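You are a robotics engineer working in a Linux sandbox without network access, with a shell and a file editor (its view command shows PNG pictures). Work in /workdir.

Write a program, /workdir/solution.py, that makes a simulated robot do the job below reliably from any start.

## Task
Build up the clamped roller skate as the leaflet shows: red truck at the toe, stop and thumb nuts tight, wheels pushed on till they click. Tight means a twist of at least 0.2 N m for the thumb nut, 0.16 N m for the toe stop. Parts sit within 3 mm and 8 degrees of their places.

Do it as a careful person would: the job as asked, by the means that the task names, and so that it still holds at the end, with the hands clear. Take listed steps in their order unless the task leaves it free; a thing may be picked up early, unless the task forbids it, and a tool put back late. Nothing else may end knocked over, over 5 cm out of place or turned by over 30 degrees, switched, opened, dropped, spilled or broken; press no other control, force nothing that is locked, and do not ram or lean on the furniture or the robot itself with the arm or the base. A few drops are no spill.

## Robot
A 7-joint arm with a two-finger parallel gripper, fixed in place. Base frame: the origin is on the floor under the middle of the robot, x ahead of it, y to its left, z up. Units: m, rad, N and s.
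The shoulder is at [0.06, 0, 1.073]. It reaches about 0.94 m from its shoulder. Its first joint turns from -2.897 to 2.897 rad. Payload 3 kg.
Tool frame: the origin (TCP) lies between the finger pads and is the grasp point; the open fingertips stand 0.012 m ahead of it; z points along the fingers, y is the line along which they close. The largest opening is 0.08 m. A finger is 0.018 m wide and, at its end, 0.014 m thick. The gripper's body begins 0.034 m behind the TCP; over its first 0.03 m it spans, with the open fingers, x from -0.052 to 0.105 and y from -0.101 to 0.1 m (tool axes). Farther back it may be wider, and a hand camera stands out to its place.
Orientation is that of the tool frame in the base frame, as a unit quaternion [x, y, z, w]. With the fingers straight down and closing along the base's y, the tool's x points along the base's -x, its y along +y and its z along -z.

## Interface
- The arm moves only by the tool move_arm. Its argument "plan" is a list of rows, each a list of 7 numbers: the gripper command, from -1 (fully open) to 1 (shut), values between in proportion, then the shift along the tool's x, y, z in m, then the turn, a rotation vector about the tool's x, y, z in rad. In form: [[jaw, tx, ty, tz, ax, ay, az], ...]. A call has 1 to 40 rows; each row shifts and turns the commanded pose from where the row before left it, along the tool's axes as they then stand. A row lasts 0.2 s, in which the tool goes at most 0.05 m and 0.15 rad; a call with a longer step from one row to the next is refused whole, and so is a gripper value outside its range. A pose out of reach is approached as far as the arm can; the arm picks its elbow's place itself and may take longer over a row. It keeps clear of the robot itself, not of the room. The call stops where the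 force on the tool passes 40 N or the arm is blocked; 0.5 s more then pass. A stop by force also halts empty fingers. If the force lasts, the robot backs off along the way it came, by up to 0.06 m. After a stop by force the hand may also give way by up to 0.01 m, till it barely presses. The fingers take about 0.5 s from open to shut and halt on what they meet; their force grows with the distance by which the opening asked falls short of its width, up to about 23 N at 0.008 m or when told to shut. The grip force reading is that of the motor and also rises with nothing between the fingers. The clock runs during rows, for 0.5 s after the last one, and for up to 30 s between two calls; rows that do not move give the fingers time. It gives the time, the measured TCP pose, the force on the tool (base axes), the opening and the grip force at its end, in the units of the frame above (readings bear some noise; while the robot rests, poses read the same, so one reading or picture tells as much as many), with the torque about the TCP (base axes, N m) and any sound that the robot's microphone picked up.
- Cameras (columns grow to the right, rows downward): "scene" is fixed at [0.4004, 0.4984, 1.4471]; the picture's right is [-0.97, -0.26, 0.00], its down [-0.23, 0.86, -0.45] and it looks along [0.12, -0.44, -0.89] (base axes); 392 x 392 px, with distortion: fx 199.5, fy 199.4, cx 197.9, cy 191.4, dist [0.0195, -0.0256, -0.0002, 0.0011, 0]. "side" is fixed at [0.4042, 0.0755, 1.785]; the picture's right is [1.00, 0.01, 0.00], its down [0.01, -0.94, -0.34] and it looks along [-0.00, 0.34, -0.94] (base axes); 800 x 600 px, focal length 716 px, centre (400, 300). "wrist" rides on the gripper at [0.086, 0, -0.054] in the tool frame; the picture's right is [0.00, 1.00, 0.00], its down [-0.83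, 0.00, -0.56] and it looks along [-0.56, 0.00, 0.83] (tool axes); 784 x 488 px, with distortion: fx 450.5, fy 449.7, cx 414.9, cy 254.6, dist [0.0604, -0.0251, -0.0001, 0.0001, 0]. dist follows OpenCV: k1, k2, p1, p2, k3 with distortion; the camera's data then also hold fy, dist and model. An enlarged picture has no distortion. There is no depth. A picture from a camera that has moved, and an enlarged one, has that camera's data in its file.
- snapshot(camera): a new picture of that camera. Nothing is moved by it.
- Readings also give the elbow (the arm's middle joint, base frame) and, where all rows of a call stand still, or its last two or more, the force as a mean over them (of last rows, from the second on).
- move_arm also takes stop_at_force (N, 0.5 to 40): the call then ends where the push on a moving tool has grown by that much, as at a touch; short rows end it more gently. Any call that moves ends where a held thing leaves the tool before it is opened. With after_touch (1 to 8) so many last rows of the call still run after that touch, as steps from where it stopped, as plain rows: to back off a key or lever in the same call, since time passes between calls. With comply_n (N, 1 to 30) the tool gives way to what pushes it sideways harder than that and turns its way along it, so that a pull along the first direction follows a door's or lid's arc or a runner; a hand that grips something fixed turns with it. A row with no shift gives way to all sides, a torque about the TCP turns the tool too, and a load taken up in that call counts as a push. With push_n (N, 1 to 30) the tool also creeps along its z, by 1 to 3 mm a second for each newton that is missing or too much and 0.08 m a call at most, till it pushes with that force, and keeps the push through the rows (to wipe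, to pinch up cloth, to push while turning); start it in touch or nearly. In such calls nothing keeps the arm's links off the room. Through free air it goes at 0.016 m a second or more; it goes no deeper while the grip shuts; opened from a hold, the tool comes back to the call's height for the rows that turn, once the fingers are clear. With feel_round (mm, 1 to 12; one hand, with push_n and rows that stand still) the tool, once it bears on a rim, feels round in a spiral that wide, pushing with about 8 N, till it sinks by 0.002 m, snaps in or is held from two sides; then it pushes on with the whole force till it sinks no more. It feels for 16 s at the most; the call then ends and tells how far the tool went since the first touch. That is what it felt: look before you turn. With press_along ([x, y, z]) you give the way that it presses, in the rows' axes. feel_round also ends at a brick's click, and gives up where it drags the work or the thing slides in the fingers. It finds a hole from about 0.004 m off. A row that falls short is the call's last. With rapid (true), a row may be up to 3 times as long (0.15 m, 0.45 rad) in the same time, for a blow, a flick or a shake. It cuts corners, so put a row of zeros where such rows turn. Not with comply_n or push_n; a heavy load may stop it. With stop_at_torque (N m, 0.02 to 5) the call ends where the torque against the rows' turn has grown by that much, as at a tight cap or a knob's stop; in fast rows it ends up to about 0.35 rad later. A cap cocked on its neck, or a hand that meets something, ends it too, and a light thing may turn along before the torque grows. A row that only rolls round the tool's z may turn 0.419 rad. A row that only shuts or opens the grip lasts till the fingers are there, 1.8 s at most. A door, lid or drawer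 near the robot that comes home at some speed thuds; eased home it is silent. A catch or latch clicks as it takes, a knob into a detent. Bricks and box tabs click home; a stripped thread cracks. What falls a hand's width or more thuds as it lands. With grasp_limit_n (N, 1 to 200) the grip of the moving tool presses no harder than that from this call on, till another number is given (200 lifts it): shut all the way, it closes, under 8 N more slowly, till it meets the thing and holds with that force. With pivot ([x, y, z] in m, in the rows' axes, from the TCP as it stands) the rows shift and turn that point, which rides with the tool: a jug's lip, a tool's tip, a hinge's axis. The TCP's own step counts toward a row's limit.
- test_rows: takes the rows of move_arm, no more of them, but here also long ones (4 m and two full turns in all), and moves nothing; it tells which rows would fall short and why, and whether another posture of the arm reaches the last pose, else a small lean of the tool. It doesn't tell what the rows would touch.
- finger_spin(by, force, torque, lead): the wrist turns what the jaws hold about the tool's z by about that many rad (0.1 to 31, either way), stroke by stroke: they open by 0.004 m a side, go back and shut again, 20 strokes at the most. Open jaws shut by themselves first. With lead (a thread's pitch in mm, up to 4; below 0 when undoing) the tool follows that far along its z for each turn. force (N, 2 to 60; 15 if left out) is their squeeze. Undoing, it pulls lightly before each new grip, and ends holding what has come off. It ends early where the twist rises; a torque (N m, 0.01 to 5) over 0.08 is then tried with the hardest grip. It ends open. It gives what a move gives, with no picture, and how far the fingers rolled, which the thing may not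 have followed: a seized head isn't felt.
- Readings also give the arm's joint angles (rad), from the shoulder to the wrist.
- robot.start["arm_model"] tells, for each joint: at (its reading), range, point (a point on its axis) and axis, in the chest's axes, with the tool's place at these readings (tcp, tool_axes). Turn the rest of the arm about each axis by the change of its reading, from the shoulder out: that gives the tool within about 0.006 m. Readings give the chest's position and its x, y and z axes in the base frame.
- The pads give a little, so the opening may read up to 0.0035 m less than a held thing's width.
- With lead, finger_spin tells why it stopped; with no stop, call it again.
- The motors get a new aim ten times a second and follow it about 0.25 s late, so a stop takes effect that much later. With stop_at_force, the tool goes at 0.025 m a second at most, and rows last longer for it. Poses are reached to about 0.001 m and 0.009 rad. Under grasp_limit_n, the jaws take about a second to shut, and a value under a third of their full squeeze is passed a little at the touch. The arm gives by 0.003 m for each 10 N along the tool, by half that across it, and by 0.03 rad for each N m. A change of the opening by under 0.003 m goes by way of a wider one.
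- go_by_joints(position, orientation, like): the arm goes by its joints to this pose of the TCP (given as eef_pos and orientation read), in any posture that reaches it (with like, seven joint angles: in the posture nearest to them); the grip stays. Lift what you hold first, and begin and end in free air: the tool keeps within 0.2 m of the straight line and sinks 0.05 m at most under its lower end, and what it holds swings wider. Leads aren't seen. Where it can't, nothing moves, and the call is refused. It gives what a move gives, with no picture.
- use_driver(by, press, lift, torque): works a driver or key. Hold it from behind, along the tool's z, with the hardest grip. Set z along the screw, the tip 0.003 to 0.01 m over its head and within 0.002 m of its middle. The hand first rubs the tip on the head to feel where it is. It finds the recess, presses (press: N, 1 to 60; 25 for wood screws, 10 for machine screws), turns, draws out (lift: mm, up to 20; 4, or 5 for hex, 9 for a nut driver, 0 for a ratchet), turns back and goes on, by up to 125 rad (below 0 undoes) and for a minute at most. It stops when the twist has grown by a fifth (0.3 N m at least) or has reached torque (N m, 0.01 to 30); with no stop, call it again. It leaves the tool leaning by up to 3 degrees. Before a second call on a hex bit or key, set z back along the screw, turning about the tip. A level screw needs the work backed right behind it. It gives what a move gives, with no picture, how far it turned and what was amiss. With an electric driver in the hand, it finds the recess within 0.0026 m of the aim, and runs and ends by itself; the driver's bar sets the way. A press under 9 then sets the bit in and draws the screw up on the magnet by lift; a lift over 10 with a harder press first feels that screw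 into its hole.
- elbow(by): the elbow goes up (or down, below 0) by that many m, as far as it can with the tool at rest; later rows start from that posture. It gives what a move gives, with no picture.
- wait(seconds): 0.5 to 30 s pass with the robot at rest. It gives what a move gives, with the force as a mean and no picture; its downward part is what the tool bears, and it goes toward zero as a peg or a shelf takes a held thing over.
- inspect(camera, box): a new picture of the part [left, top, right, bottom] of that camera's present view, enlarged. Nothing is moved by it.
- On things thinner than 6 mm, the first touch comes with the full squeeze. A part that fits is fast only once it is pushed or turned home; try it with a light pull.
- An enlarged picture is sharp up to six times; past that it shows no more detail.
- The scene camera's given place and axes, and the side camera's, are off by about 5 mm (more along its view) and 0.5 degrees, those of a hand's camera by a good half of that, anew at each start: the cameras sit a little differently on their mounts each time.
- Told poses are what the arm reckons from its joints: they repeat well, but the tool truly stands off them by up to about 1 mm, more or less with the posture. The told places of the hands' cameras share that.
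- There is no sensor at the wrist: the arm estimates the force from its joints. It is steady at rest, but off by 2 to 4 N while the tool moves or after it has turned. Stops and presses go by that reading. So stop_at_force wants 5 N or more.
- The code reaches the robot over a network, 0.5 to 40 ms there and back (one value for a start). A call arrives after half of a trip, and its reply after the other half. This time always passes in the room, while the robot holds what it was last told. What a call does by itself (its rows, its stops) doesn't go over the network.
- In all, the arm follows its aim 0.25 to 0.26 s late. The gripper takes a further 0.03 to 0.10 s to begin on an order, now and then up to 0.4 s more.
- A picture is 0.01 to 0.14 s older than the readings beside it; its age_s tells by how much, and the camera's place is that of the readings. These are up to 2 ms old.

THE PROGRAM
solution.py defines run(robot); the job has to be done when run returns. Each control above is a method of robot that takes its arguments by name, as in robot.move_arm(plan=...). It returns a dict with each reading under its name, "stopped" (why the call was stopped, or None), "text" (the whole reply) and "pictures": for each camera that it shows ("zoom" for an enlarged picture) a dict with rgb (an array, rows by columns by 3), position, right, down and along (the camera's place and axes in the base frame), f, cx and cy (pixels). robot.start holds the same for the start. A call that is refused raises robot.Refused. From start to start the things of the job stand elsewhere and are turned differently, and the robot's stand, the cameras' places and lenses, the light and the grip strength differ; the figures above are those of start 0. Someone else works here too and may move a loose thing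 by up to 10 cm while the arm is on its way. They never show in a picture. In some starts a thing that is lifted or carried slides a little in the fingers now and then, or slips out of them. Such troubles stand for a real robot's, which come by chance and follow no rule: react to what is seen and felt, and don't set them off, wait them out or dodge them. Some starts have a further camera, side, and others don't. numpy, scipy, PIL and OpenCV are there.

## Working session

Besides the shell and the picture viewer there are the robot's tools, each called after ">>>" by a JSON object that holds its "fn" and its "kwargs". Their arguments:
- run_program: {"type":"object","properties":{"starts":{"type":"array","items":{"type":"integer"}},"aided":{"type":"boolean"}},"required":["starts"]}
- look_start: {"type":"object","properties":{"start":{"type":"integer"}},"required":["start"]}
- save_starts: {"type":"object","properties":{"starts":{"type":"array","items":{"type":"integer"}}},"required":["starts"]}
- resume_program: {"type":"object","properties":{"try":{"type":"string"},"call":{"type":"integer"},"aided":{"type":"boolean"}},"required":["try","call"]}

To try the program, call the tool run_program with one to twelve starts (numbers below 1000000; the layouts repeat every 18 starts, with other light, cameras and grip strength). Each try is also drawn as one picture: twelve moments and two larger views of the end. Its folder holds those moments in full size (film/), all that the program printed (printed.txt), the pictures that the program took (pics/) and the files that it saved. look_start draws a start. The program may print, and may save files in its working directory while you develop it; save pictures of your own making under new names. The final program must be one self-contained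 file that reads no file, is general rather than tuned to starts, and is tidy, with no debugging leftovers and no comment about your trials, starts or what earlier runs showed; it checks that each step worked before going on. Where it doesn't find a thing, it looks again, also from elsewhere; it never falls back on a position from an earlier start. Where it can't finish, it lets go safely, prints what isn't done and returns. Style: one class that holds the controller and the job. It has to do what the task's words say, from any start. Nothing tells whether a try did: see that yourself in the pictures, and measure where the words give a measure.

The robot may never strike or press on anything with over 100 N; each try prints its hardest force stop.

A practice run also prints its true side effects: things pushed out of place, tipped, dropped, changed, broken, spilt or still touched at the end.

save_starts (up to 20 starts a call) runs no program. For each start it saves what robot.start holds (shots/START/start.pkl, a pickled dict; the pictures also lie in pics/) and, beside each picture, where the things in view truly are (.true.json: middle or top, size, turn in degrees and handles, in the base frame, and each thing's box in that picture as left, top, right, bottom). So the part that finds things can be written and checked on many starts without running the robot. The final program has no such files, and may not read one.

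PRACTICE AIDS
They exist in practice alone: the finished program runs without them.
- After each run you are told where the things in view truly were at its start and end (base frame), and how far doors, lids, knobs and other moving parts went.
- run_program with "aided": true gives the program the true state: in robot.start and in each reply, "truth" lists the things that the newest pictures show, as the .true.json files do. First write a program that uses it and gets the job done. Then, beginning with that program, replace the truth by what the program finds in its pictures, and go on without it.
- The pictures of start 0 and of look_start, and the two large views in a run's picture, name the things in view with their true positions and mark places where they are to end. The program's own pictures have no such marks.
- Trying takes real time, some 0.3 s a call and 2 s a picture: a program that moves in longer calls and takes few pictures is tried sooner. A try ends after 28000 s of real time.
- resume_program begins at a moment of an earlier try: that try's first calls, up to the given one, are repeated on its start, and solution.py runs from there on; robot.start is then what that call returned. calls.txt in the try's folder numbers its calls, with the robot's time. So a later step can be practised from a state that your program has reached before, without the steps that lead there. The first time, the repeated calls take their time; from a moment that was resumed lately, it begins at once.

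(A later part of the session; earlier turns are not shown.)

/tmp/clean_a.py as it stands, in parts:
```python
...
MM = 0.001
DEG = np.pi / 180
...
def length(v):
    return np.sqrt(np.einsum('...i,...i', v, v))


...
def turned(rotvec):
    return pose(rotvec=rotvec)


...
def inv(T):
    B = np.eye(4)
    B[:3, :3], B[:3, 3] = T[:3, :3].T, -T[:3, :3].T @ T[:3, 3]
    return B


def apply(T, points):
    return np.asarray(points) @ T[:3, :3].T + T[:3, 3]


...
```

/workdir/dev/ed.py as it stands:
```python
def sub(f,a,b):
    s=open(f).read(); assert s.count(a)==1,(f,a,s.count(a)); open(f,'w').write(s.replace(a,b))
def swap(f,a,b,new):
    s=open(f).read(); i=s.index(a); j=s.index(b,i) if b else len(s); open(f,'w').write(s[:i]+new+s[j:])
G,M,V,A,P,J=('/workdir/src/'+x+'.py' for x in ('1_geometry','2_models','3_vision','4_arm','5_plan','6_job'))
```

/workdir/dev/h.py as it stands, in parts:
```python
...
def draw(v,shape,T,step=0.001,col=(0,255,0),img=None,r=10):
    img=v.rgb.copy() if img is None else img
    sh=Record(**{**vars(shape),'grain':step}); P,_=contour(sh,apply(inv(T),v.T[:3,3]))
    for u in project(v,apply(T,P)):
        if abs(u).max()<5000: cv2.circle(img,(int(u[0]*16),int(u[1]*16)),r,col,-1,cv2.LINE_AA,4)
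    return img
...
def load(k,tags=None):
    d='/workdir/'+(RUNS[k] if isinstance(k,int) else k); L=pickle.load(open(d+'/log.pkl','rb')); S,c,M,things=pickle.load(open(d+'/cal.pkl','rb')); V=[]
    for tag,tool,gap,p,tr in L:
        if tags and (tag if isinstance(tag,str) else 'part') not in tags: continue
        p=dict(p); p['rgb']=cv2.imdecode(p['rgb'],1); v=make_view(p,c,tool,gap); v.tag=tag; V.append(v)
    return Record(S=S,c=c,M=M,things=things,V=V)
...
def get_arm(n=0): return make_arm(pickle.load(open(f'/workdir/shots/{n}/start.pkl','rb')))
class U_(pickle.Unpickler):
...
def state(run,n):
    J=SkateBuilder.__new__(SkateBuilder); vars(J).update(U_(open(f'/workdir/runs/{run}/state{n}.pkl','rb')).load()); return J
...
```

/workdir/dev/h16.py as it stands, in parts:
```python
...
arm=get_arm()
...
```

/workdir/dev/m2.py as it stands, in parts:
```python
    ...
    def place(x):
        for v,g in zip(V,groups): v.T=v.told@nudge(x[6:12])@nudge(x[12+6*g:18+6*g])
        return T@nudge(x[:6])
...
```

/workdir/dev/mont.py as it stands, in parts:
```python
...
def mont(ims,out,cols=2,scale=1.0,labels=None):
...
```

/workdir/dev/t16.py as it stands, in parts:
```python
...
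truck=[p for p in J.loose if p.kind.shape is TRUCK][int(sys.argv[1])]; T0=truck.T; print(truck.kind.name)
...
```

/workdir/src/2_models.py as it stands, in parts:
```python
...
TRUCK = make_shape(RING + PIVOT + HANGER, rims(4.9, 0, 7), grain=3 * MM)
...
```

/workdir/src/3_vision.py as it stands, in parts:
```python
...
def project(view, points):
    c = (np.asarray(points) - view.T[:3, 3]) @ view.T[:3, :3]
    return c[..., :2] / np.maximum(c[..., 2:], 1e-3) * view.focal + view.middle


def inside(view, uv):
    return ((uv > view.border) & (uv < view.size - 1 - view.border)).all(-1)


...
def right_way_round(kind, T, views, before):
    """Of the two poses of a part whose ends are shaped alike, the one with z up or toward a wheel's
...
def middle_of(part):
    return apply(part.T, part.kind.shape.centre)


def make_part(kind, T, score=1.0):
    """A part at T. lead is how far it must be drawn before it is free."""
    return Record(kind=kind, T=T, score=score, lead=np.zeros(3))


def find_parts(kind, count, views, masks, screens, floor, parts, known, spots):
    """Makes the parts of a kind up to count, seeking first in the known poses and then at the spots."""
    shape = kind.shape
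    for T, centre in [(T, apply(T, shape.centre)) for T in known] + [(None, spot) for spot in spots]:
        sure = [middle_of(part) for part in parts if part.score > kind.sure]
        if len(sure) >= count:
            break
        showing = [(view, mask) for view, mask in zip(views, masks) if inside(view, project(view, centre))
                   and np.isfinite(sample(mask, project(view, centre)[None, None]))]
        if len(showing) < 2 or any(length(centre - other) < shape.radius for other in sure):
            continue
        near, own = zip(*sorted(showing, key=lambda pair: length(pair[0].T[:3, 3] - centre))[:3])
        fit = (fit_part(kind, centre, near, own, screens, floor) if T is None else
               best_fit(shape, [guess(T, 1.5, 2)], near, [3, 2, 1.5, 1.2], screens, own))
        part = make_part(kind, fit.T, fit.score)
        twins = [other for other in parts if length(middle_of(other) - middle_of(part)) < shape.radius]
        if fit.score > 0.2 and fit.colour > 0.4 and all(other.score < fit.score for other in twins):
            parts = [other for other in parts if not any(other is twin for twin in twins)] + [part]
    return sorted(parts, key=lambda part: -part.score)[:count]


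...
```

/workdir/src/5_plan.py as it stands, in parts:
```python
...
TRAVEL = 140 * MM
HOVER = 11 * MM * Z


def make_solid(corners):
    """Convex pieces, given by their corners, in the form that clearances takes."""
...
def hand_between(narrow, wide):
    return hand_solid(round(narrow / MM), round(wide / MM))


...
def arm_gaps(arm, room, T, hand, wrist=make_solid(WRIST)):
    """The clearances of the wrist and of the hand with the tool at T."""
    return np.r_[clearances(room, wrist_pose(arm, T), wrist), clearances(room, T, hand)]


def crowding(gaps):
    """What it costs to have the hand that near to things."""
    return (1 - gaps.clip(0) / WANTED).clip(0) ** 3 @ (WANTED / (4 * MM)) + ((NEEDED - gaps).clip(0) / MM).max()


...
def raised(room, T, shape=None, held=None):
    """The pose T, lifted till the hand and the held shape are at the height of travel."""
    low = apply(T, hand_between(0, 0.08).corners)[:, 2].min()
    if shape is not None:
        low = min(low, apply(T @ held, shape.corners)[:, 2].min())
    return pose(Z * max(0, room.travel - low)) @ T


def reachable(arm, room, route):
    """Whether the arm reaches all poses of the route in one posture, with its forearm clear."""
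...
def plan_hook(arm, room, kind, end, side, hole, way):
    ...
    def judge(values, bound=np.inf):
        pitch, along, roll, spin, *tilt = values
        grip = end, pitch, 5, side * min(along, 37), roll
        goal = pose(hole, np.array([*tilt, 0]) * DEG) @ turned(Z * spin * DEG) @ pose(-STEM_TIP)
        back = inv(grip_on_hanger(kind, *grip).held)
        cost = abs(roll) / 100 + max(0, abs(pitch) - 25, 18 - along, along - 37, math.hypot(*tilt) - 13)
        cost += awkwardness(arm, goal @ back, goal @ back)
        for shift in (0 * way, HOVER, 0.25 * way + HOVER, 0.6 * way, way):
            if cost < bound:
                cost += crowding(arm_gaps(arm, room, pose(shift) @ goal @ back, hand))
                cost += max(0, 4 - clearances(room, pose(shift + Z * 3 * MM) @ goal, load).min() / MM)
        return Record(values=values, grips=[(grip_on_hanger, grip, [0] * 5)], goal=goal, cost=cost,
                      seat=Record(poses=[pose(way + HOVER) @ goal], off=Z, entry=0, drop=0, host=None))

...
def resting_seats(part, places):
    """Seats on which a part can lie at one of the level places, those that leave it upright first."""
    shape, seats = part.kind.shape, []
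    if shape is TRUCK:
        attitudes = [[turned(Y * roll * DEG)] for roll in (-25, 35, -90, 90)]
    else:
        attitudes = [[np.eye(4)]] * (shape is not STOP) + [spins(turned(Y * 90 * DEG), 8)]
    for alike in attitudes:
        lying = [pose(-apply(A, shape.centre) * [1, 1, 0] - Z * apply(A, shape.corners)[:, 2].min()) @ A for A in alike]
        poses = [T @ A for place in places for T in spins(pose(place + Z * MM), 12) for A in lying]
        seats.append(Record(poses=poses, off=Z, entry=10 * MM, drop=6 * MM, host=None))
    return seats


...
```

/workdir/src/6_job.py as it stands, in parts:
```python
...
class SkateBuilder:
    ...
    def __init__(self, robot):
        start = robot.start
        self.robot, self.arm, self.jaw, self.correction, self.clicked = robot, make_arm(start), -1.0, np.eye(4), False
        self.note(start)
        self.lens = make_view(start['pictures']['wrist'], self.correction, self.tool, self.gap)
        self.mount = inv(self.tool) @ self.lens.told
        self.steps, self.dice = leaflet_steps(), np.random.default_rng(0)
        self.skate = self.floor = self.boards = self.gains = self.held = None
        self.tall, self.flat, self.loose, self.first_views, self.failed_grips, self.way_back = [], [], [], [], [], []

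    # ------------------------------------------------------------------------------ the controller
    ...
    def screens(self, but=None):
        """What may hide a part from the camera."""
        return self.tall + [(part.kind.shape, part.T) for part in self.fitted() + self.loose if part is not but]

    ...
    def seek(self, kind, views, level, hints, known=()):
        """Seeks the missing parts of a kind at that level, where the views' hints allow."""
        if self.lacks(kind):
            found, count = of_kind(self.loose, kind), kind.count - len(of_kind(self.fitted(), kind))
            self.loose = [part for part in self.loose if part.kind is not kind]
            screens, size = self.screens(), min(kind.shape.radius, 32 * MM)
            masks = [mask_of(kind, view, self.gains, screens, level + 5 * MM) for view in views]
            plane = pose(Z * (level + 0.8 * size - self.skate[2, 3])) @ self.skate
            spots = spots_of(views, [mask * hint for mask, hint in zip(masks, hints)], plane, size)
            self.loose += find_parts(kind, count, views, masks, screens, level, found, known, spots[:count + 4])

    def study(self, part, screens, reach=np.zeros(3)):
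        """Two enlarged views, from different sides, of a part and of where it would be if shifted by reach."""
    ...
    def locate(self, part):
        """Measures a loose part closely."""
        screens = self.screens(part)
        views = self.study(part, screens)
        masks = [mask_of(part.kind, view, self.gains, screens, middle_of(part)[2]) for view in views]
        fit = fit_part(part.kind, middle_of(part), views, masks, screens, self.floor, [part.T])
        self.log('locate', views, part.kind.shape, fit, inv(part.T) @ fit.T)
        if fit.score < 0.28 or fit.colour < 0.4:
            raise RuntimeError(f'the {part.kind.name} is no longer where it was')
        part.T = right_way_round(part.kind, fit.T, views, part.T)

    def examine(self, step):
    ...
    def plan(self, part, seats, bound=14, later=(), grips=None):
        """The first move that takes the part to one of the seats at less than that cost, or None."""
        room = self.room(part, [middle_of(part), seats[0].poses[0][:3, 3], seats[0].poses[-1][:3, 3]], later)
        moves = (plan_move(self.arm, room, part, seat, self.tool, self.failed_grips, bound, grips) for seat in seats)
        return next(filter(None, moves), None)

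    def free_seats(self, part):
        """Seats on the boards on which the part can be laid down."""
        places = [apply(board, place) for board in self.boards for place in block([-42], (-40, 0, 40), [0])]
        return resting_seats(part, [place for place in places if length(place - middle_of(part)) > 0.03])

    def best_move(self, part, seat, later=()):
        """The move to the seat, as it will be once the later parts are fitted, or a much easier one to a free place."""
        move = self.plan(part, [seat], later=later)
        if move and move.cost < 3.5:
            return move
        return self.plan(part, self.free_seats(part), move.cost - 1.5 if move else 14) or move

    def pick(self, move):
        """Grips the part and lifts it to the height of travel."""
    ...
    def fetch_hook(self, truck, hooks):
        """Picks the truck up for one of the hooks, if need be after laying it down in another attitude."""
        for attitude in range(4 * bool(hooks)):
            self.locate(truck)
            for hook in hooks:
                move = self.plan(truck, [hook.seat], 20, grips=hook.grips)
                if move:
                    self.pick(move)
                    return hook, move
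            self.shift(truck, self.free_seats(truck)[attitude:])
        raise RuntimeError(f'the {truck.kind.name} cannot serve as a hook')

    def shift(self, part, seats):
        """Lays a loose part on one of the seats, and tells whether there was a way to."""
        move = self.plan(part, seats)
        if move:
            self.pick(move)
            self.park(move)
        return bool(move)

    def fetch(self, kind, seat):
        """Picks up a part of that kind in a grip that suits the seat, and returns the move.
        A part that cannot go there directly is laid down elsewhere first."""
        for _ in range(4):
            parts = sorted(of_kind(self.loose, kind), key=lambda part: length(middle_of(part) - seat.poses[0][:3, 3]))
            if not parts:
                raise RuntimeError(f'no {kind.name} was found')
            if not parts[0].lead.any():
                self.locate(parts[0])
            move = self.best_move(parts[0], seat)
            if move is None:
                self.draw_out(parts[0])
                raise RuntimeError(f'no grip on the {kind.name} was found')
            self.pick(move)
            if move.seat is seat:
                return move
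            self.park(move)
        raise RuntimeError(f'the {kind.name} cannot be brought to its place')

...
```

```bash
cd /workdir; grep -n -v "pregrasp\|inhand\|host \|entered\|gave\|  gap " runs/025_start5416/log.txt | cut -c1-190 | head -150
```

```text
1:  survey 17+0 in 27 calls; low: whee[-144, -233, -97]0.52 toe [47, -304, -117]0.50 wash[2, -193, -112]0.56
2:  001 locate CONE s0.55 c0.95 d[-0.  -0.7 -0.6] r2
3:  hooks 16.4 1.7 3.2 14.1
4:  002 locate TRUCK s0.51 c0.77 d[-0.3  1.3 -0.8] r2
5:  pick silver truck at [  98.  206. -100.] t0 park c1.3 lean 3/23 [-90, 0, 7, -20, -2, 8, 0]
11:  006 locate TRUCK s0.51 c0.65 d[-1.5  2.2 -3.6] r4
12:  pick silver truck at [ -44.  168. -111.] t21 park c1.7 lean 26/32 [-90, -8, 4, -23, 3, 7, 0]
17:  009 locate TRUCK s0.19 c0.49 d[ 15.8   9.6 -10.7] r16
18:!! #105 the silver truck is no longer where it was
19:  survey 17+0 in 27 calls; low: whee[-144, -233, -97]0.51 thum[-102, -322, -125]0.51 wash[2, -193, -112]0.56 toe [47, -304, -117]0.52
20:  010 locate CONE s0.55 c0.93 d[ 0.4  0.4 -0.1] r1
21:  hooks 13.7 1.1 2.8 4.3
22:  011 locate TRUCK s0.47 c0.80 d[-0.4  1.1  0.9] r1
23:  pick red truck at [  78. -193. -101.] t2 park c5.0 lean 18/42 [-90, 4, 9, -20, 17, 8, 0]
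28:  014 locate TRUCK s0.50 c0.84 d[-15.1   7.3   4.3] r35
29:  pick red truck at [ -46.  189. -109.] t32 park c5.4 lean 51/37 [-90, -25, 5, -34, -22, 5, 0]
31:    #172 move_arm row 20: F grew 
32:  short 23.0
33:!! #172 the way to the red truck is blocked
34:  survey 17+0 in 29 calls; low: toe [47, -304, -117]0.51 thum[-102, -322, -125]0.51 silv[274, -524, -118]0.44 wash[-10, -197, -112]0.58
35:  016 locate CONE s0.57 c0.94 d[ 0.6 -0.4 -0.4] r1
36:  hooks 16.9 1.1 2.7 3.6
37:  017 locate TRUCK s0.52 c0.84 d[ 0.  -0.5 -0.6] r1
38:  pick red truck at [ -46.  189. -109.] t32 park c0.9 lean 25/8 [90, -1, 5, 18, 17, 7, 0]
44:  021 locate TRUCK s0.43 c0.79 d[-1.7 -2.  -2.9] r4
45:  pick red truck at [ -66. -231. -111.] t22 park c3.5 lean 27/40 [90, 24, 5, -37, 12, 7, 0]
51:  hooked 0.5
56:  028 locate CONE s0.55 c0.95 d[ 0.8 -0.1 -0.6] r1
57:== 0 toe stop call 297 t=766 cpu=365
58:  029 locate STOP s0.44 c0.91 d[0.9 1.7 4. ] r12
59:  pick toe stop at [  48. -302. -114.] t0 c1.2 lean 30/30 [331, 30, 0, 0, 8, 0]
65:    #335 finger_spin the twist at the wrist rose to the torque asked fo 
66:  033 check STOP s0.53 c0.96 d[-0.2  0.3 -0.2] r[-0.9 -0.5 -2. ]
67:== 1 washer at the toe call 341 t=938 cpu=368
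68:  034 locate WASHER s0.64 c0.79 d[ 0.4 -0.  -0.2] r174
69:  pick washer at [  -9. -141. -111.] t0 c1.1 lean 14/14 [98, 14, 2, 0, 5, 0]
75:    #365 move_arm row 3: F grew 
77:  038 check WASHER s0.48 c0.86 d[0.2 0.5 0.8] r[-0.2 -0.7  0.3]
78:== 2 washer at the heel call 374 t=986 cpu=371
79:  039 locate WASHER s0.68 c0.82 d[-0.4 -0.1 -0.4] r1
80:  pick washer at [  22.  150. -111.] t1 c0.6 lean 1/0 [340, 0, 3, 0, 7, 0]
82:!! #382 the washer is no longer where it was
83:== 2 washer at the heel call 383 t=1012 cpu=374
84:  041 check WASHER s0.11 c0.93 d[-0.2  0.2 -0.1] r[ 1.1 -0.2 -0. ]
85:  survey 15+2 in 15 calls; low: silv[275, -525, -118]0.45
86:  042 locate WASHER s0.73 c0.79 d[-0.5 -0.2 -0.1] r1
87:  pick washer at [  23.  151. -111.] t1 c0.6 lean 1/0 [166, 0, 0, 0, 8, 0]
93:    #426 move_arm row 4: F grew 
95:  046 check WASHER s0.70 c0.90 d[0.1 0.8 0.1] r[-0.9  0.2  0.1]
96:== 3 blue cushion at the toe call 435 t=1108 cpu=383
97:  047 locate BARREL s0.66 c0.80 d[-0.6 -0.1  0. ] r3
98:  pick blue cushion at [ -13.   82. -126.] t0 c1.8 lean 20/21 [193, 21, 9, 0, 7, 0]
100:!! #443 the blue cushion is no longer where it was
101:== 3 blue cushion at the toe call 445 t=1136 cpu=387
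102:  049 check BARREL s0.18 c0.00 d[ 0.2 -0.6 48.7] r[-0.1 -0.3  0.1]
103:  survey 14+3 in 15 calls; low: whee[-159, -234, -96]0.52 thum[-102, -321, -126]0.53
104:  050 locate BARREL s0.49 c0.84 d[ 0.2 -0.4  0.3] r1
105:  pick blue cushion at [ -13.   82. -125.] t0 c3.9 lean 18/18 [38, 18, 8, 4, 7, 0]
111:    #489 move_arm row 3: F grew 
113:  054 check BARREL s0.56 c0.92 d[-0.2  0.2  0.4] r[ 0.7  0.9 -0.8]
114:== 4 blue cushion at the heel call 498 t=1227 cpu=400
115:  055 locate BARREL s0.44 c0.94 d[-0.1  1.2  0.7] r7
116:  pick blue cushion at [ 170.  139. -120.] t30 c1.6 lean 7/36 [311, 36, 7, -1, 7, 0]
122:    #524 move_arm row 4: F grew 
124:  059 check BARREL s0.66 c0.92 d[0.7 0.5 1. ] r[-0.4  0.2  0.1]
125:== 5 red truck at the toe call 533 t=1281 cpu=404
126:  060 locate TRUCK s0.54 c0.80 d[-0.5  0.8 -0.2] r0
127:  pick red truck at [ -43.  161. -110.] t38 c1.5 lean 40/4 [-90, 1, 5, -21, 4, 7, 0]
134:  064 check TRUCK s0.43 c0.78 d[0.5 0.1 1. ] r[-0.2  4.  -0.1]
135:== 6 silver truck at the heel call 568 t=1346 cpu=410
136:!! #568 no view of the silver truck was found
137:== 6 silver truck at the heel call 568 t=1346 cpu=412
138:  065 check TRUCK s0.18 c0.39 d[ 0.1 -0.3  1.3] r[ 0.9 -0.1  0.1]
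139:  survey 11+6 in 15 calls; low: whee[-159, -234, -96]0.51 thum[-102, -321, -125]0.52
140:!! #587 no view of the silver truck was found
141:== 6 silver truck at the heel call 587 t=1385 cpu=424
142:  066 check TRUCK s0.18 c0.39 d[0.7 0.2 4.6] r[-0.7 -1.3 -0.1]
143:  survey 11+6 in 29 calls; low: whee[-159, -234, -95]0.51 wash[-10, -197, -112]0.55 thum[103, -27, 9]0.50
144:!! #620 no view of the silver truck was found
145:== 6 silver truck at the heel call 620 t=1451 cpu=451
146:  067 check TRUCK s0.15 c0.36 d[ 0.2 -0.5  3.7] r[-1.2 -1.4  0.3]
147:  survey 11+6 in 15 calls; low: silv[277, -526, -119]0.43
148:!! #639 no view of the silver truck was found
149:== 6 silver truck at the heel call 639 t=1496 cpu=462
150:  068 check TRUCK s0.18 c0.39 d[0.4 0.4 4.9] r[ 0.2 -0.2  0.1]
151:  survey 11+6 in 15 calls; low: thum[-102, -321, -125]0.51 silv[277, -526, -119]0.44 wash[-10, -197, -112]0.55
152:!! #658 no view of the silver truck was found
153:== 6 silver truck at the heel call 658 t=1533 cpu=474
154:  069 check TRUCK s0.16 c0.38 d[0.2 0.1 4.8] r[ 0.2 -0.5 -0. ]
155:  survey 11+6 in 15 calls; low: thum[-102, -322, -126]0.50
156:!! #677 no view of the silver truck was found
157:== 6 silver truck at the heel call 677 t=1576 cpu=487
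158:  070 check TRUCK s0.18 c0.39 d[0.5 0.4 4.8] r[ 0.2 -0.2  0.4]
159:  survey 11+6 in 29 calls; low: whee[-159, -234, -96]0.51 wash[-10, -197, -112]0.57
160:!! #710 no view of the silver truck was found
161:== 6 silver truck at the heel call 710 t=1643 cpu=521
162:  071 check TRUCK s0.14 c0.35 d[ 0.3 -0.5  0.2] r[-0.5 -1.8 -0.2]
163:  survey 11+6 in 15 calls; low: thum[-102, -321, -125]0.51
164:  072 locate TRUCK s0.58 c0.41 d[-0.5 -1.6  0.3] r3
165:  pick silver truck at [ -57.  244. -109.] t31 c1.2 lean 11/20 [90, -17, 5, 18, 11, 7, 0]
171:    #753 move_arm row 4: F grew 
173:  076 check TRUCK s0.60 c0.88 d[0.7 0.7 2. ] r[ 0.3  3.1 -0.2]
174:== 7 yellow cushion at the toe call 762 t=1764 cpu=544
175:  077 locate CONE s0.53 c0.91 d[ 0.5 -0.7  0.3] r1
176:  pick yellow cushion at [ 158.   70. -127.] t0 c5.4 lean 21/22 [74, -22, 10, 0, 2, 0]
178:    #771 move_arm row 16: F grew 
179:  short 4.9
180:!! #771 the way to the yellow cushion is blocked
181:== 7 yellow cushion at the toe call 773 t=1800 cpu=551
182:  079 check CONE s0.23 c0.00 d[-0.2 -0.3  4.2] r[-1.7 -0.3  0. ]
183:  survey 10+7 in 15 calls; low: 
184:  080 locate CONE s0.53 c0.90 d[ 0.5 -2.6  0.6] r1
185:  pick yellow cushion at [ 157.   71. -126.] t0 c5.1 lean 19/19 [42, 19, 10, 0, 2, 0]
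191:    #818 move_arm row 4: F grew 
193:  084 check CONE s0.84 c0.73 d[-0.6  0.1  1.9] r[-0.1  4.2 -0. ]
194:== 8 yellow cushion at the heel call 827 t=1896 cpu=565
195:  085 locate CONE s0.55 c0.88 d[-1.2  0.9 -1.2] r1
196:  pick yellow cushion at [-157.  385. -125.] t0 c1.0 lean 0/0 [232, 0, 8, 0, 7, 0]
202:    #853 move_arm row 4: F grew 
204:  089 check CONE s0.52 c0.77 d[-0.2  0.6  1.6] r[-0.4  1.4 -0. ]
205:== 9 washer at the toe call 862 t=1954 cpu=569
206:  090 locate WASHER s0.59 c0.79 d[-0.2  0.5 -1.9] r2
207:  pick washer at [  22.  205. -111.] t0 c0.2 lean 0/0 [337, 0, 0, 0, 7, 0]
213:    #888 move_arm row 3: F grew 
215:  094 check WASHER s0.70 c0.83 d[0.3 0.3 2.3] r[-2.2  2.9 -0.3]
216:== 10 washer at the heel call 897 t=2004 cpu=572
217:  095 locate WASHER s0.59 c0.79 d[ 0.8 -0.8  0.2] r178
218:  pick washer at [  -9. -196. -112.] t2 c0.2 lean 2/0 [280, 0, 2, 0, 7, 0]
224:    #922 move_arm row 3: F grew 
226:  099 check WASHER s0.65 c0.82 d[0.3 1.1 2.3] r[-0.1  3.8  0.4]
227:== 11 thumb nut at the toe call 931 t=2060 cpu=576
228:  100 locate NUT s0.50 c0.87 d[-0.5  1.7 -0.9] r2
229:  pick thumb nut at [ 129.  331. -124.] t0 c0.2 lean 0/0 [181, 0, 4, 0, 7, 0]
235:    #975 finger_spin the twist at the wrist rose to the torque asked fo 
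236:  104 check NUT s0.50 c0.88 d[0.1 0.3 1. ] r[ 0.9 -0.3 -1.5]
237:== 12 thumb nut at the heel call 981 t=2291 cpu=580
238:  105 locate NUT s0.45 c0.93 d[-1.  -2.4  1.6] r4
239:  pick thumb nut at [ -99. -320. -124.] t1 c0.2 lean 1/0 [135, 0, 4, 0, 7, 0]
244:  blocked 1.7 3.0
245:    #1004 move_arm row 5: it sank and bears again, or is held from tw 
246:  felt -0.7 0.7
248:    #1024 finger_spin the twist at the wrist rose to the torque asked fo 
249:  109 check NUT s0.54 c0.94 d[0.3 0.3 1.2] r[-0.5 -1.  -0.5]
250:== 13 wheel on the red truck call 1030 t=2516 cpu=583
251:  110 locate WHEEL s0.63 c0.81 d[-1.   1.4 -0.7] r0
252:  pick wheel at [-124.  165.  -94.] t90 c0.3 lean 4/3 [180, 90, 0, 0, 7, 0]
258:    #1059 move_arm row 10: F grew snap
259:  push -0.0 True
260:  114 check WHEEL s0.60 c0.83 d[-0.9 -0.5  0.2] r[-0.3  0.   0.5]
261:== 14 wheel on the red truck call 1067 t=2580 cpu=587
```

```bash
cd /workdir; cat dev/mont.py; ls runs/025_start7216 | head -100 | tr '\n' ' '; sed -n 1,44p runs/025_start7216/log.txt | cut -c1-150; python3 - <<'E'
import cv2,numpy as np,glob
d='runs/025_start7216/'
im=[cv2.imread(glob.glob(d+n+'*.jpg')[0]) for n in ('005','008','011','051')]
cv2.imwrite('/tmp/a.png',np.vstack(im))
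E
```

```text
import sys,pickle,numpy as np
from PIL import Image, ImageDraw
def mont(ims,out,cols=2,scale=1.0,labels=None):
    ims=[Image.fromarray(i) if isinstance(i,np.ndarray) else (Image.open(i) if isinstance(i,str) else i) for i in ims]
    if scale!=1: ims=[i.resize((int(i.width*scale),int(i.height*scale)),Image.LANCZOS) for i in ims]
    w=max(i.width for i in ims);h=max(i.height for i in ims)
    W=Image.new('RGB',(w*cols,h*((len(ims)+cols-1)//cols)))
    for j,i in enumerate(ims):
        W.paste(i,((j%cols)*w,(j//cols)*h))
        if labels: ImageDraw.Draw(W).text(((j%cols)*w+3,(j//cols)*h+3),str(labels[j]),fill=(0,255,0))
    W.save(out)
if __name__=='__main__':
    L=pickle.load(open(sys.argv[1]+'/log.pkl','rb'))
    idx=[int(x) for x in sys.argv[2].split(',')]
    mont([L[i][3]['rgb'] for i in idx],'/workdir/pics/a.png',int(sys.argv[3]) if len(sys.argv)>3 else 2,float(sys.argv[4]) if len(sys.argv)>4 else 1,idx)
001_locate.jpg 001_locate.pkl 002_locate.jpg 002_locate.pkl 003_pregrasp.jpg 003_pregrasp.pkl 004_inhand.jpg 004_inhand.pkl 005_locate.jpg 005_locate.pkl 006_pregrasp.jpg 006_pregrasp.pkl 007_inhand.jpg 007_inhand.pkl 008_locate.jpg 008_locate.pkl 009_pregrasp.jpg 009_pregrasp.pkl 010_inhand.jpg 010_inhand.pkl 011_locate.jpg 011_locate.pkl 012_locate.jpg 012_locate.pkl 013_locate.jpg 013_locate.pkl 014_pregrasp.jpg 014_pregrasp.pkl 015_inhand.jpg 015_inhand.pkl 016_locate.jpg 016_locate.pkl 017_pregrasp.jpg 017_pregrasp.pkl 018_inhand.jpg 018_inhand.pkl 019_inhand.jpg 019_inhand.pkl 020_locate.jpg 020_locate.pkl 021_locate.jpg 021_locate.pkl 022_pregrasp.jpg 022_pregrasp.pkl 023_inhand.jpg 023_inhand.pkl 024_host.jpg 024_host.pkl 025_check.jpg 025_check.pkl 026_locate.jpg 026_locate.pkl 027_pregrasp.jpg 027_pregrasp.pkl 028_inhand.jpg 028_inhand.pkl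 029_host.jpg 029_host.pkl 030_check.jpg 030_check.pkl 031_locate.jpg 031_locate.pkl 032_pregrasp.jpg 032_pregrasp.pkl 033_inhand.jpg 033_inhand.pkl 034_host.jpg 034_host.pkl 035_check.jpg 035_check.pkl 036_locate.jpg 036_locate.pkl 037_pregrasp.jpg 037_pregrasp.pkl 038_inhand.jpg 038_inhand.pkl 039_host.jpg 039_host.pkl 040_check.jpg 040_check.pkl 041_locate.jpg 041_locate.pkl 042_pregrasp.jpg 042_pregrasp.pkl 043_inhand.jpg 043_inhand.pkl 044_host.jpg 044_host.pkl 045_check.jpg 045_check.pkl 046_locate.jpg 046_locate.pkl 047_pregrasp.jpg 047_pregrasp.pkl 048_inhand.jpg 048_inhand.pkl 049_host.jpg 049_host.pkl 050_check.jpg 050_check.pkl   survey 17+0 in 15 calls; low: 
  001 locate CONE s0.84 c0.97 d[ 0.  -0.3  0.2] r2
  hooks 16.5 2.7 3.6 6.0
  002 locate TRUCK s0.54 c0.81 d[-0.4  0.4  1.5] r0
  pick silver truck at [100. 205. -98.] t0 park c0.9 lean 4/21 [-90, 0, 5, -18, -4, 7, 0]
  003 pregrasp TRUCK s0.57 c0.00 d[ 0.5  0.3 -0.1] r[0. 0. 0.]
  gap 15.6 of 15.9
  004 inhand TRUCK s0.58 c0.00 d[ 0.  -0.2 -0.3] r[ 0.2 -0.6  0.1]
  entered 0.1 0.0
  005 locate TRUCK s0.55 c0.78 d[-1.2 -0.2 -1.8] r4
  pick silver truck at [ -43.  164. -109.] t21 park c1.3 lean 17/39 [-90, 0, 5, -19, -4, 7, 0]
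  006 pregrasp TRUCK s0.59 c0.00 d[ 0.3 -0.  -0.3] r[0. 0. 0.]
  gap 15.4 of 15.9
  007 inhand TRUCK s0.61 c0.00 d[ 0.3 -0.   0.1] r[-0.1 -0.2 -0.3]
  entered 0.1 0.0
  008 locate TRUCK s0.47 c0.70 d[ -2.8 -17.4 -27.1] r51
  pick silver truck at [ -43.  180. -107.] t32 park c2.6 lean 43/37 [90, 0, 4, 26, 53, 7, 0]
  009 pregrasp TRUCK s0.57 c0.00 d[ 0.5 -0.  -0.1] r[0. 0. 0.]
  gap 14.7 of 15.7
  010 inhand TRUCK s0.49 c0.00 d[-0.6  0.6  0.2] r[-1.  -0.1  0.2]
  entered 3.1 4.0
  011 locate TRUCK s0.26 c0.68 d[-8.9  3.2 16.9] r66
!! #114 the silver truck is no longer where it was
  survey 17+0 in 15 calls; low: wash[25, 205, -110]0.57
  012 locate CONE s0.82 c0.96 d[-0.3  0.6  1. ] r1
  hooks 23.1 1.8 2.7 7.2
  013 locate TRUCK s0.50 c0.81 d[ 0.1  0.4 -0.3] r1
  pick red truck at [  77. -194.  -99.] t1 park c2.3 lean 12/37 [90, -2, 7, 20, -12, 7, 0]
  014 pregrasp TRUCK s0.57 c0.00 d[-0.2  0.3 -0.1] r[0. 0. 0.]
  gap 15.8 of 15.9
  015 inhand TRUCK s0.51 c0.00 d[-0.5 -1.1  0.1] r[-1.5  0.3  0.2]
  entered 4.3 4.6
  016 locate TRUCK s0.53 c0.80 d[-1.1 -0.8 -2.3] r4
  pick red truck at [ -43.  244. -109.] t21 park c3.4 lean 26/37 [90, 24, 5, -36, 32, 7, 0]
  017 pregrasp TRUCK s0.58 c0.00 d[-0.1  0.5  0.2] r[0. 0. 0.]
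  gap 13.2 of 14.2
  018 inhand TRUCK s0.64 c0.00 d[-0.1 -0.2 -0.4] r[ 0.2 -0.4  0.4]
  entered -1.7 0.0
  hooked 0.2
    refused after #190 go_by_joints it found no way there; nothing moved
  019 inhand TRUCK s0.60 c0.00 d[-0.3  0.1 -0. ] r[-0.4 -0.1  0.4]
  entered 0.5 0.0
  020 locate CONE s0.73 c0.96 d[-0.1  0.5 -1.2] r0
== 0 toe stop call 208 t=485 cpu=219
```

View /tmp/a.png

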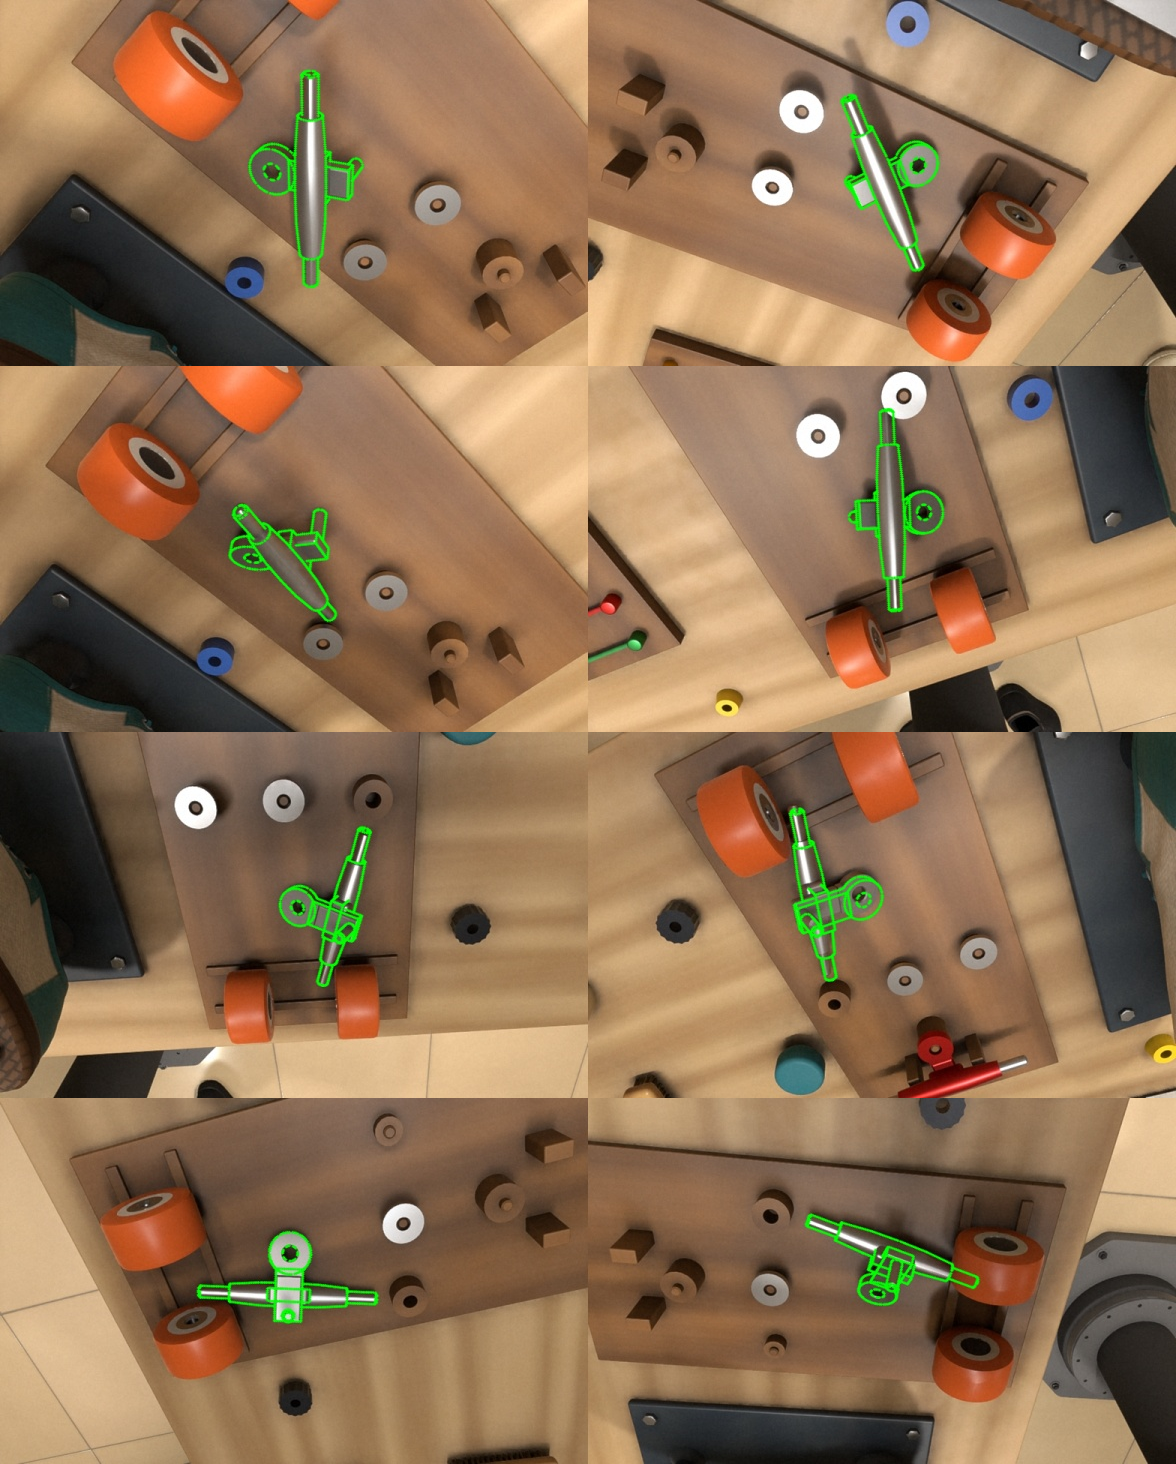

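```bash
cd /workdir; for d in runs/0{1[6-9],2}*; do [ -f $d/log.txt ] && awk -v d=$d '/^== /{s=$0} /thud|slipped|left the tool/{print d, substr(s,1,28), "|", $0}' $d/log.txt; done | cut -c1-170; cat > dev/f16.py <<'E'
from h import *
J=state('025_start5416',568); F=U_(open('/workdir/runs/025_start5416/first.pkl','rb')).load()
for p in J.loose: print(p.kind.name,(apply(inv(J.skate),middle_of(p))*1000).round(),round(p.score,2))
p=[p for p in J.loose if p.kind.name=='silver truck'][0]
ims=[draw(v,TRUCK,p.T) for v in F if inside(v,project(v,middle_of(p)))]
print(len(ims)); mont(ims,'/tmp/a.png',2,0.75)
E
python3 dev/f16.py
```

```text
runs/016_start5 == washer at the toe call 72 |     #87 move_arm stopped=stopped in row 12: the held thing left the tool; the commanded pose is now the measured one sound=
runs/016_start5 == washer at the toe call 72 | !! #87 stopped in row 12: the held thing left the tool; the commanded pose is now the measured one
runs/017_start13 == blue cushion at the toe c |     #146 move_arm row 7: the held thing left the tool {"joints allow a turn about the tool's z of": [2.967, -4.014], 'stop
runs/017_start13 == blue cushion at the toe c | !! #146 stopped in row 7: the held thing left the tool; the commanded pose is now the measured one
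runs/017_start3601 == yellow cushion at the toe |     #290 move_arm  {"joints allow a turn about the tool's z of": [3.665, -3.84], 'heard': 'thud'} F=[ 0.5 -0.3  1.1]
runs/017_start3604 == washer at the heel call 1 |     #118 move_arm row 7: the held thing left the tool {"joints allow a turn about the tool's z of": [5.76, -1.222], 'sto
runs/017_start3604 == washer at the heel call 1 | !! #118 stopped in row 7: the held thing left the tool; the commanded pose is now the measured one
runs/017_start3611 == washer at the toe call 12 |     #135 move_arm row 7: the held thing left the tool {"joints allow a turn about the tool's z of": [3.665, -3.142], 'st
runs/017_start3611 == washer at the toe call 12 | !! #135 stopped in row 7: the held thing left the tool; the commanded pose is now the measured one
runs/017_start3611 == washer at the toe call 40 |     #420 go_by_joints the held thing left the tool {'heard': 'thud'} F=[-1.2 -3.8  3.6]
runs/017_start3611 == washer at the toe call 40 | !! #420 the held thing left the tool; the commanded pose is now the measured one
runs/017_start3611 == washer at the toe call 43 |     #448 move_arm row 12: the held thing left the tool {"joints allow a turn about the tool's z of": [5.236, -0.698], 'h
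runs/017_start3611 == washer at the toe call 43 | !! #448 stopped in row 12: the held thing left the tool; the commanded pose is now the measured one
runs/017_start3611 == thumb nut at the heel cal |     #582 move_arm row 8: the held thing left the tool {"joints allow a turn about the tool's z of": [1.396, -5.236], 'st
runs/017_start3611 == thumb nut at the heel cal | !! #582 stopped in row 8: the held thing left the tool; the commanded pose is now the measured one
runs/019_start13 == 7 yellow cushion at the t |     #314 move_arm row 1: the held thing left the tool 
runs/019_start13 == 7 yellow cushion at the t | !! #314 stopped in row 1: the held thing left the tool; the commanded pose is 
runs/023_start5411 == 0 toe stop call 31 t=41 c |     #43 move_arm row 12: the held thing left the tool thud, thud
runs/023_start5411 == 0 toe stop call 31 t=41 c | !! #43 stopped in row 12: the held thing left the tool; the commanded pose is
runs/023_start5411 == 0 toe stop call 46 t=103  |     #103 move_arm  thud
runs/023_start5411 == 0 toe stop call 46 t=103  |     #104 go_by_joints the held thing left the tool 
runs/023_start5411 == 0 toe stop call 46 t=103  | !! #104 the held thing left the tool; the commanded pose is now the measured o
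runs/023_start5411 == 9 washer at the toe call  |     #458 go_by_joints the held thing left the tool thud
runs/023_start5411 == 9 washer at the toe call  | !! #458 the held thing left the tool; the commanded pose is now the measured o
runs/024_start5410 == 8 yellow cushion at the h |     #351 move_arm  thud
runs/024_start5410 == 8 yellow cushion at the h |     #352 go_by_joints the held thing left the tool 
runs/024_start5410 == 8 yellow cushion at the h | !! #352 the held thing left the tool; the commanded pose is now the measured o
runs/024_start5415 == 9 washer at the toe call  |     #424 go_by_joints the held thing left the tool thud, thud
runs/024_start5415 == 9 washer at the toe call  | !! #424 the held thing left the tool; the commanded pose is now the measured o
runs/024_start5415 == 11 thumb nut at the toe c |     #538 move_arm row 11: the held thing left the tool 
runs/024_start5415 == 11 thumb nut at the toe c | !! #538 stopped in row 11: the held thing left the tool; the commanded pose is
runs/024_start5417 == 6 silver truck at the hee |     #258 move_arm row 8: the held thing left the tool 
runs/024_start5417 == 6 silver truck at the hee | !! #258 stopped in row 8: the held thing left the tool; the commanded pose is 
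wheel [-123.  165.  -93.] 0.65
wheel [-124.  245.  -93.] 0.65
wheel [-158. -153.  -94.] 0.63
wheel [-159. -234.  -96.] 0.52
yellow cushion [ 158.   69. -127.] 0.78
yellow cushion [-157.  386. -124.] 0.72
thumb nut [ 130.  330. -123.] 0.64
thumb nut [-102. -321. -126.] 0.53
silver truck [ 275. -524. -118.] 0.47
washer [  23.  205. -109.] 0.68
washer [ -10. -197. -112.] 0.6
3
```

View /tmp/a.png

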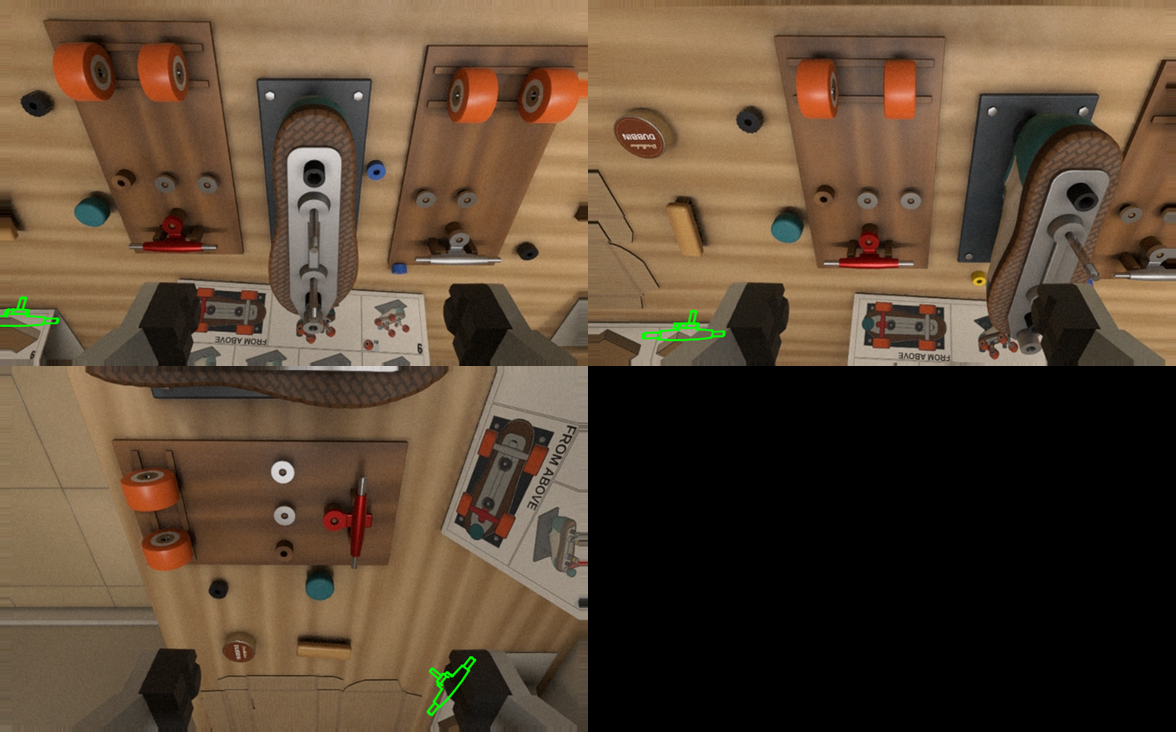

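```bash
cd /workdir; cat dev/h16.py; cat dev/t16.py; cat > dev/e31.py <<'E'
from ed import *
sub(P,"attitudes = [[turned(Y * roll * DEG)] for roll in (-25, 35, -90, 90)]","attitudes = [[turned(Y * roll * DEG)] for roll in TRUCK_ROLLS]")
sub(P,"HOVER = 11 * MM * Z\n","""HOVER = 11 * MM * Z
# The turns about its axle at which a truck stands upright, tips upright, stands on its hanger, and lies on its back.
TRUCK_ROLLS = (-22, 12, 123, -154)
""")
sub(J,'''    def best_move(self, part, seat, later=()):
        """The move to the seat, as it will be once the later parts are fitted, or a much easier one to a free place."""
        move = self.plan(part, [seat], later=later)
        if move and move.cost < 3.5:
''','''    def best_move(self, part, seat, later=(), easy=3.5):
        """The move to the seat, as it will be once the later parts are fitted, or a much easier one to a free place."""
        move = self.plan(part, [seat], later=later)
        if move and move.cost < easy:
''')
sub(J,'''        for _ in range(4):
            parts = sorted(''','''        for n in range(5):
            parts = sorted(''')
sub(J,"move = self.best_move(parts[0], seat)","move = self.best_move(parts[0], seat, easy=3.5 + 2 * n)")
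swap(J,'''        """Picks the truck up for one of the hooks''','''    def shift(''','''        """Picks the truck up for one of the hooks, if need be after laying it down where such a grip has room."""
        def suits(T):
            return crowding(arm_gaps(self.arm, room, T, hand_between(0.01, 0.03))) < 1.5 and reachable(self.arm, room, [raised(room, T), T])

        for _ in range(4 * bool(hooks)):
            self.locate(truck)
            for hook in hooks:
                move = self.plan(truck, [hook.seat], 20, grips=hook.grips)
                if move:
                    self.pick(move)
                    return hook, move
            room, seats = self.room(truck), self.free_seats(truck)
            seats[0].poses = [T for T in seats[0].poses if any(suits(T @ hook.back) for hook in hooks)] or seats[0].poses
            self.shift(truck, seats)
        raise RuntimeError(f'the {truck.kind.name} cannot serve as a hook')

''')
sub(P,"goal=goal, cost=cost,\n","back=back, goal=goal, cost=cost,\n")
# sightings that a close look has disproved
sub(J,'''        screens = self.screens(part)
        views = self.study(part, screens)
        masks''','''        screens = self.screens(part)
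        self.doubts.append(middle_of(part))
        views = self.study(part, screens)
        masks''')
sub(J,'''        part.T = right_way_round(part.kind, fit.T, views, part.T)
''','''        self.doubts.pop()
        part.T = right_way_round(part.kind, fit.T, views, part.T)
''')
sub(J,'''        self.tall, self.flat, self.loose, self.first_views, self.failed_grips, self.way_back = [], [], [], [], [], []
''','''        self.tall, self.flat, self.loose, self.first_views = [], [], [], []
        self.doubts, self.failed_grips, self.way_back = [], [], []
''')
sub(J,'''            self.loose += find_parts(kind, count, views, masks, screens, level, found, known, spots[:count + 4])
''','''            spots = [spot for spot in spots if length(spot - self.arm.shoulder) < self.arm.span + 0.2]
            self.loose += find_parts(kind, count, views, masks, screens, level, found, known, spots[:count + 4], self.doubts)
''')
sub(V,'''parts, known, spots):
    """Makes the parts of a kind up to count, seeking first in the known poses and then at the spots."""''','''parts, known, spots, doubts):
    """Makes the parts of a kind up to count, seeking first in the known poses and then at the spots.
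    A sighting counts less at the doubts, places where a close look has found nothing."""''')
sub(V,'''        part = make_part(kind, fit.T, fit.score)
''','''        part = make_part(kind, fit.T, fit.score * 0.75 ** sum(length(apply(fit.T, shape.centre) - at) < 0.02 for at in doubts))
''')
sub(V,"all(other.score < fit.score for other in twins)","all(other.score < part.score for other in twins)")
E
cd dev; python3 e31.py; cd ..; python3 -c "
import sys; sys.path.insert(0,'dev')
from h import *
a=get_arm(); print(a.span,a.wrist,a.shoulder)"
```

```text
from surv import *
arm=get_arm()
def scene(k):
    D=load(k,['none']); S=D.S; L,R,F=FU[k]; J=SkateBuilder.__new__(SkateBuilder)
    J.arm,J.skate,J.boards,J.floor,J.steps,J.failed_grips=arm,S,[L,R],S[2,3]+TABLE*MM,leaflet_steps(),[]
    J.tall=[(BOOT,S),(SKATE,S),(LEAFLET,F)]; J.flat=[(BASE,S),(STOP_HOLDER,R),*product((BOARD,TRUCK_STAND),J.boards),*product([WASHER_STAND],homes_of(WASHER,J.boards))]
    J.loose=[make_part(KINDS[n],T) for n,T in pickle.load(open(f'/workdir/dev/surv{k}.pkl','rb'))]
    J.tool=hand_down(S[:3,3],np.arctan2(S[1,0],S[0,0])); return J
def sk(J,p): return (apply(inv(J.skate),p)*1000).round().astype(int).tolist()
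def desc(pl): return f'c{pl.cost:.1f}({pl.put.cost:.1f}) lean {angle(pl.T[:3,2],-Z)/DEG:.0f}/{angle(pl.put.T[:3,2],-Z)/DEG:.0f} {pl.values.round().astype(int).tolist()} gap{pl.gaps[:2].min()*1000:.1f}/{pl.gaps[2:9].min()*1000:.1f}/{pl.gaps[9:].min()*1000:.1f}' if pl else 'NONE'
import h as _h
_old=_h.cheapest; LOGS=[]
def _ch(options,*stages,bound=np.inf):
    log={}
    def wrap(f):
        def g(o):
            c=f(o); log.setdefault(f.__name__,[]).append(c); return c
        return g
    r=_old(options,*[(wrap(f),n) for f,n in stages],bound=bound)
    if r is None: LOGS.append({k:(len(v),round(float(min(v)),1)) for k,v in log.items()})
    return r
_h.cheapest=_ch
def why():
    r=LOGS[-2:]; LOGS.clear(); return r
from h16 import *
J=scene(16); part=min(of_kind(J.loose,KINDS['yellow cushion']),key=lambda p:length(np.array(sk(J,middle_of(p)))[:2]-(166,-28)))
J.loose=[p for p in J.loose if p is not part]; t=time.time()
way=J.way_out(part); print(sk(J,middle_of(part)+way),round(time.time()-t),flush=True)
truck=[p for p in J.loose if p.kind.shape is TRUCK][int(sys.argv[1])]; T0=truck.T; print(truck.kind.name)
room=J.room(truck,[middle_of(part),middle_of(part)+way])
for end,side in ((90,-1),(-90,1)):
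    h=plan_hook(J.arm,room,truck.kind,end,side,middle_of(part),way); seat=Record(poses=[pose(way+HOVER)@h.goal],off=Z,entry=0,drop=0,host=None)
    truck.T=T0; m=J.plan(truck,[seat],20,grips=h.grips); held=grip_on_hanger(truck.kind,*h.grips[0][1]).held
    print(round(time.time()-t),round(h.cost,1),np.round(h.grips[0][1]),rotvec_of(inv(J.skate)@h.goal)/DEG,desc(m),why(),[round(arm_gaps(arm,room,pose(way*s+Z*z)@h.goal@inv(held),hand_between(.013,.016)).min()*1000) for s,z in ((0,0),(.15,0),(.3,0),(.5,0),(1,0),(0,.011),(.15,.011),(1,.04),(1,.08))],flush=True)
    if h.cost<7:
      for s in J.free_seats(truck):
        truck.T=T0; pk=J.plan(truck,[s])
        if pk: truck.T=pk.put.goal; print('   parked',sk(J,middle_of(truck)),round(pk.cost,1),desc(J.plan(truck,[seat],20,grips=h.grips)),why(),flush=True)
0.7193693302107811 [ 0.087 -0.013 -0.207] [0.06  0.    1.073]
```

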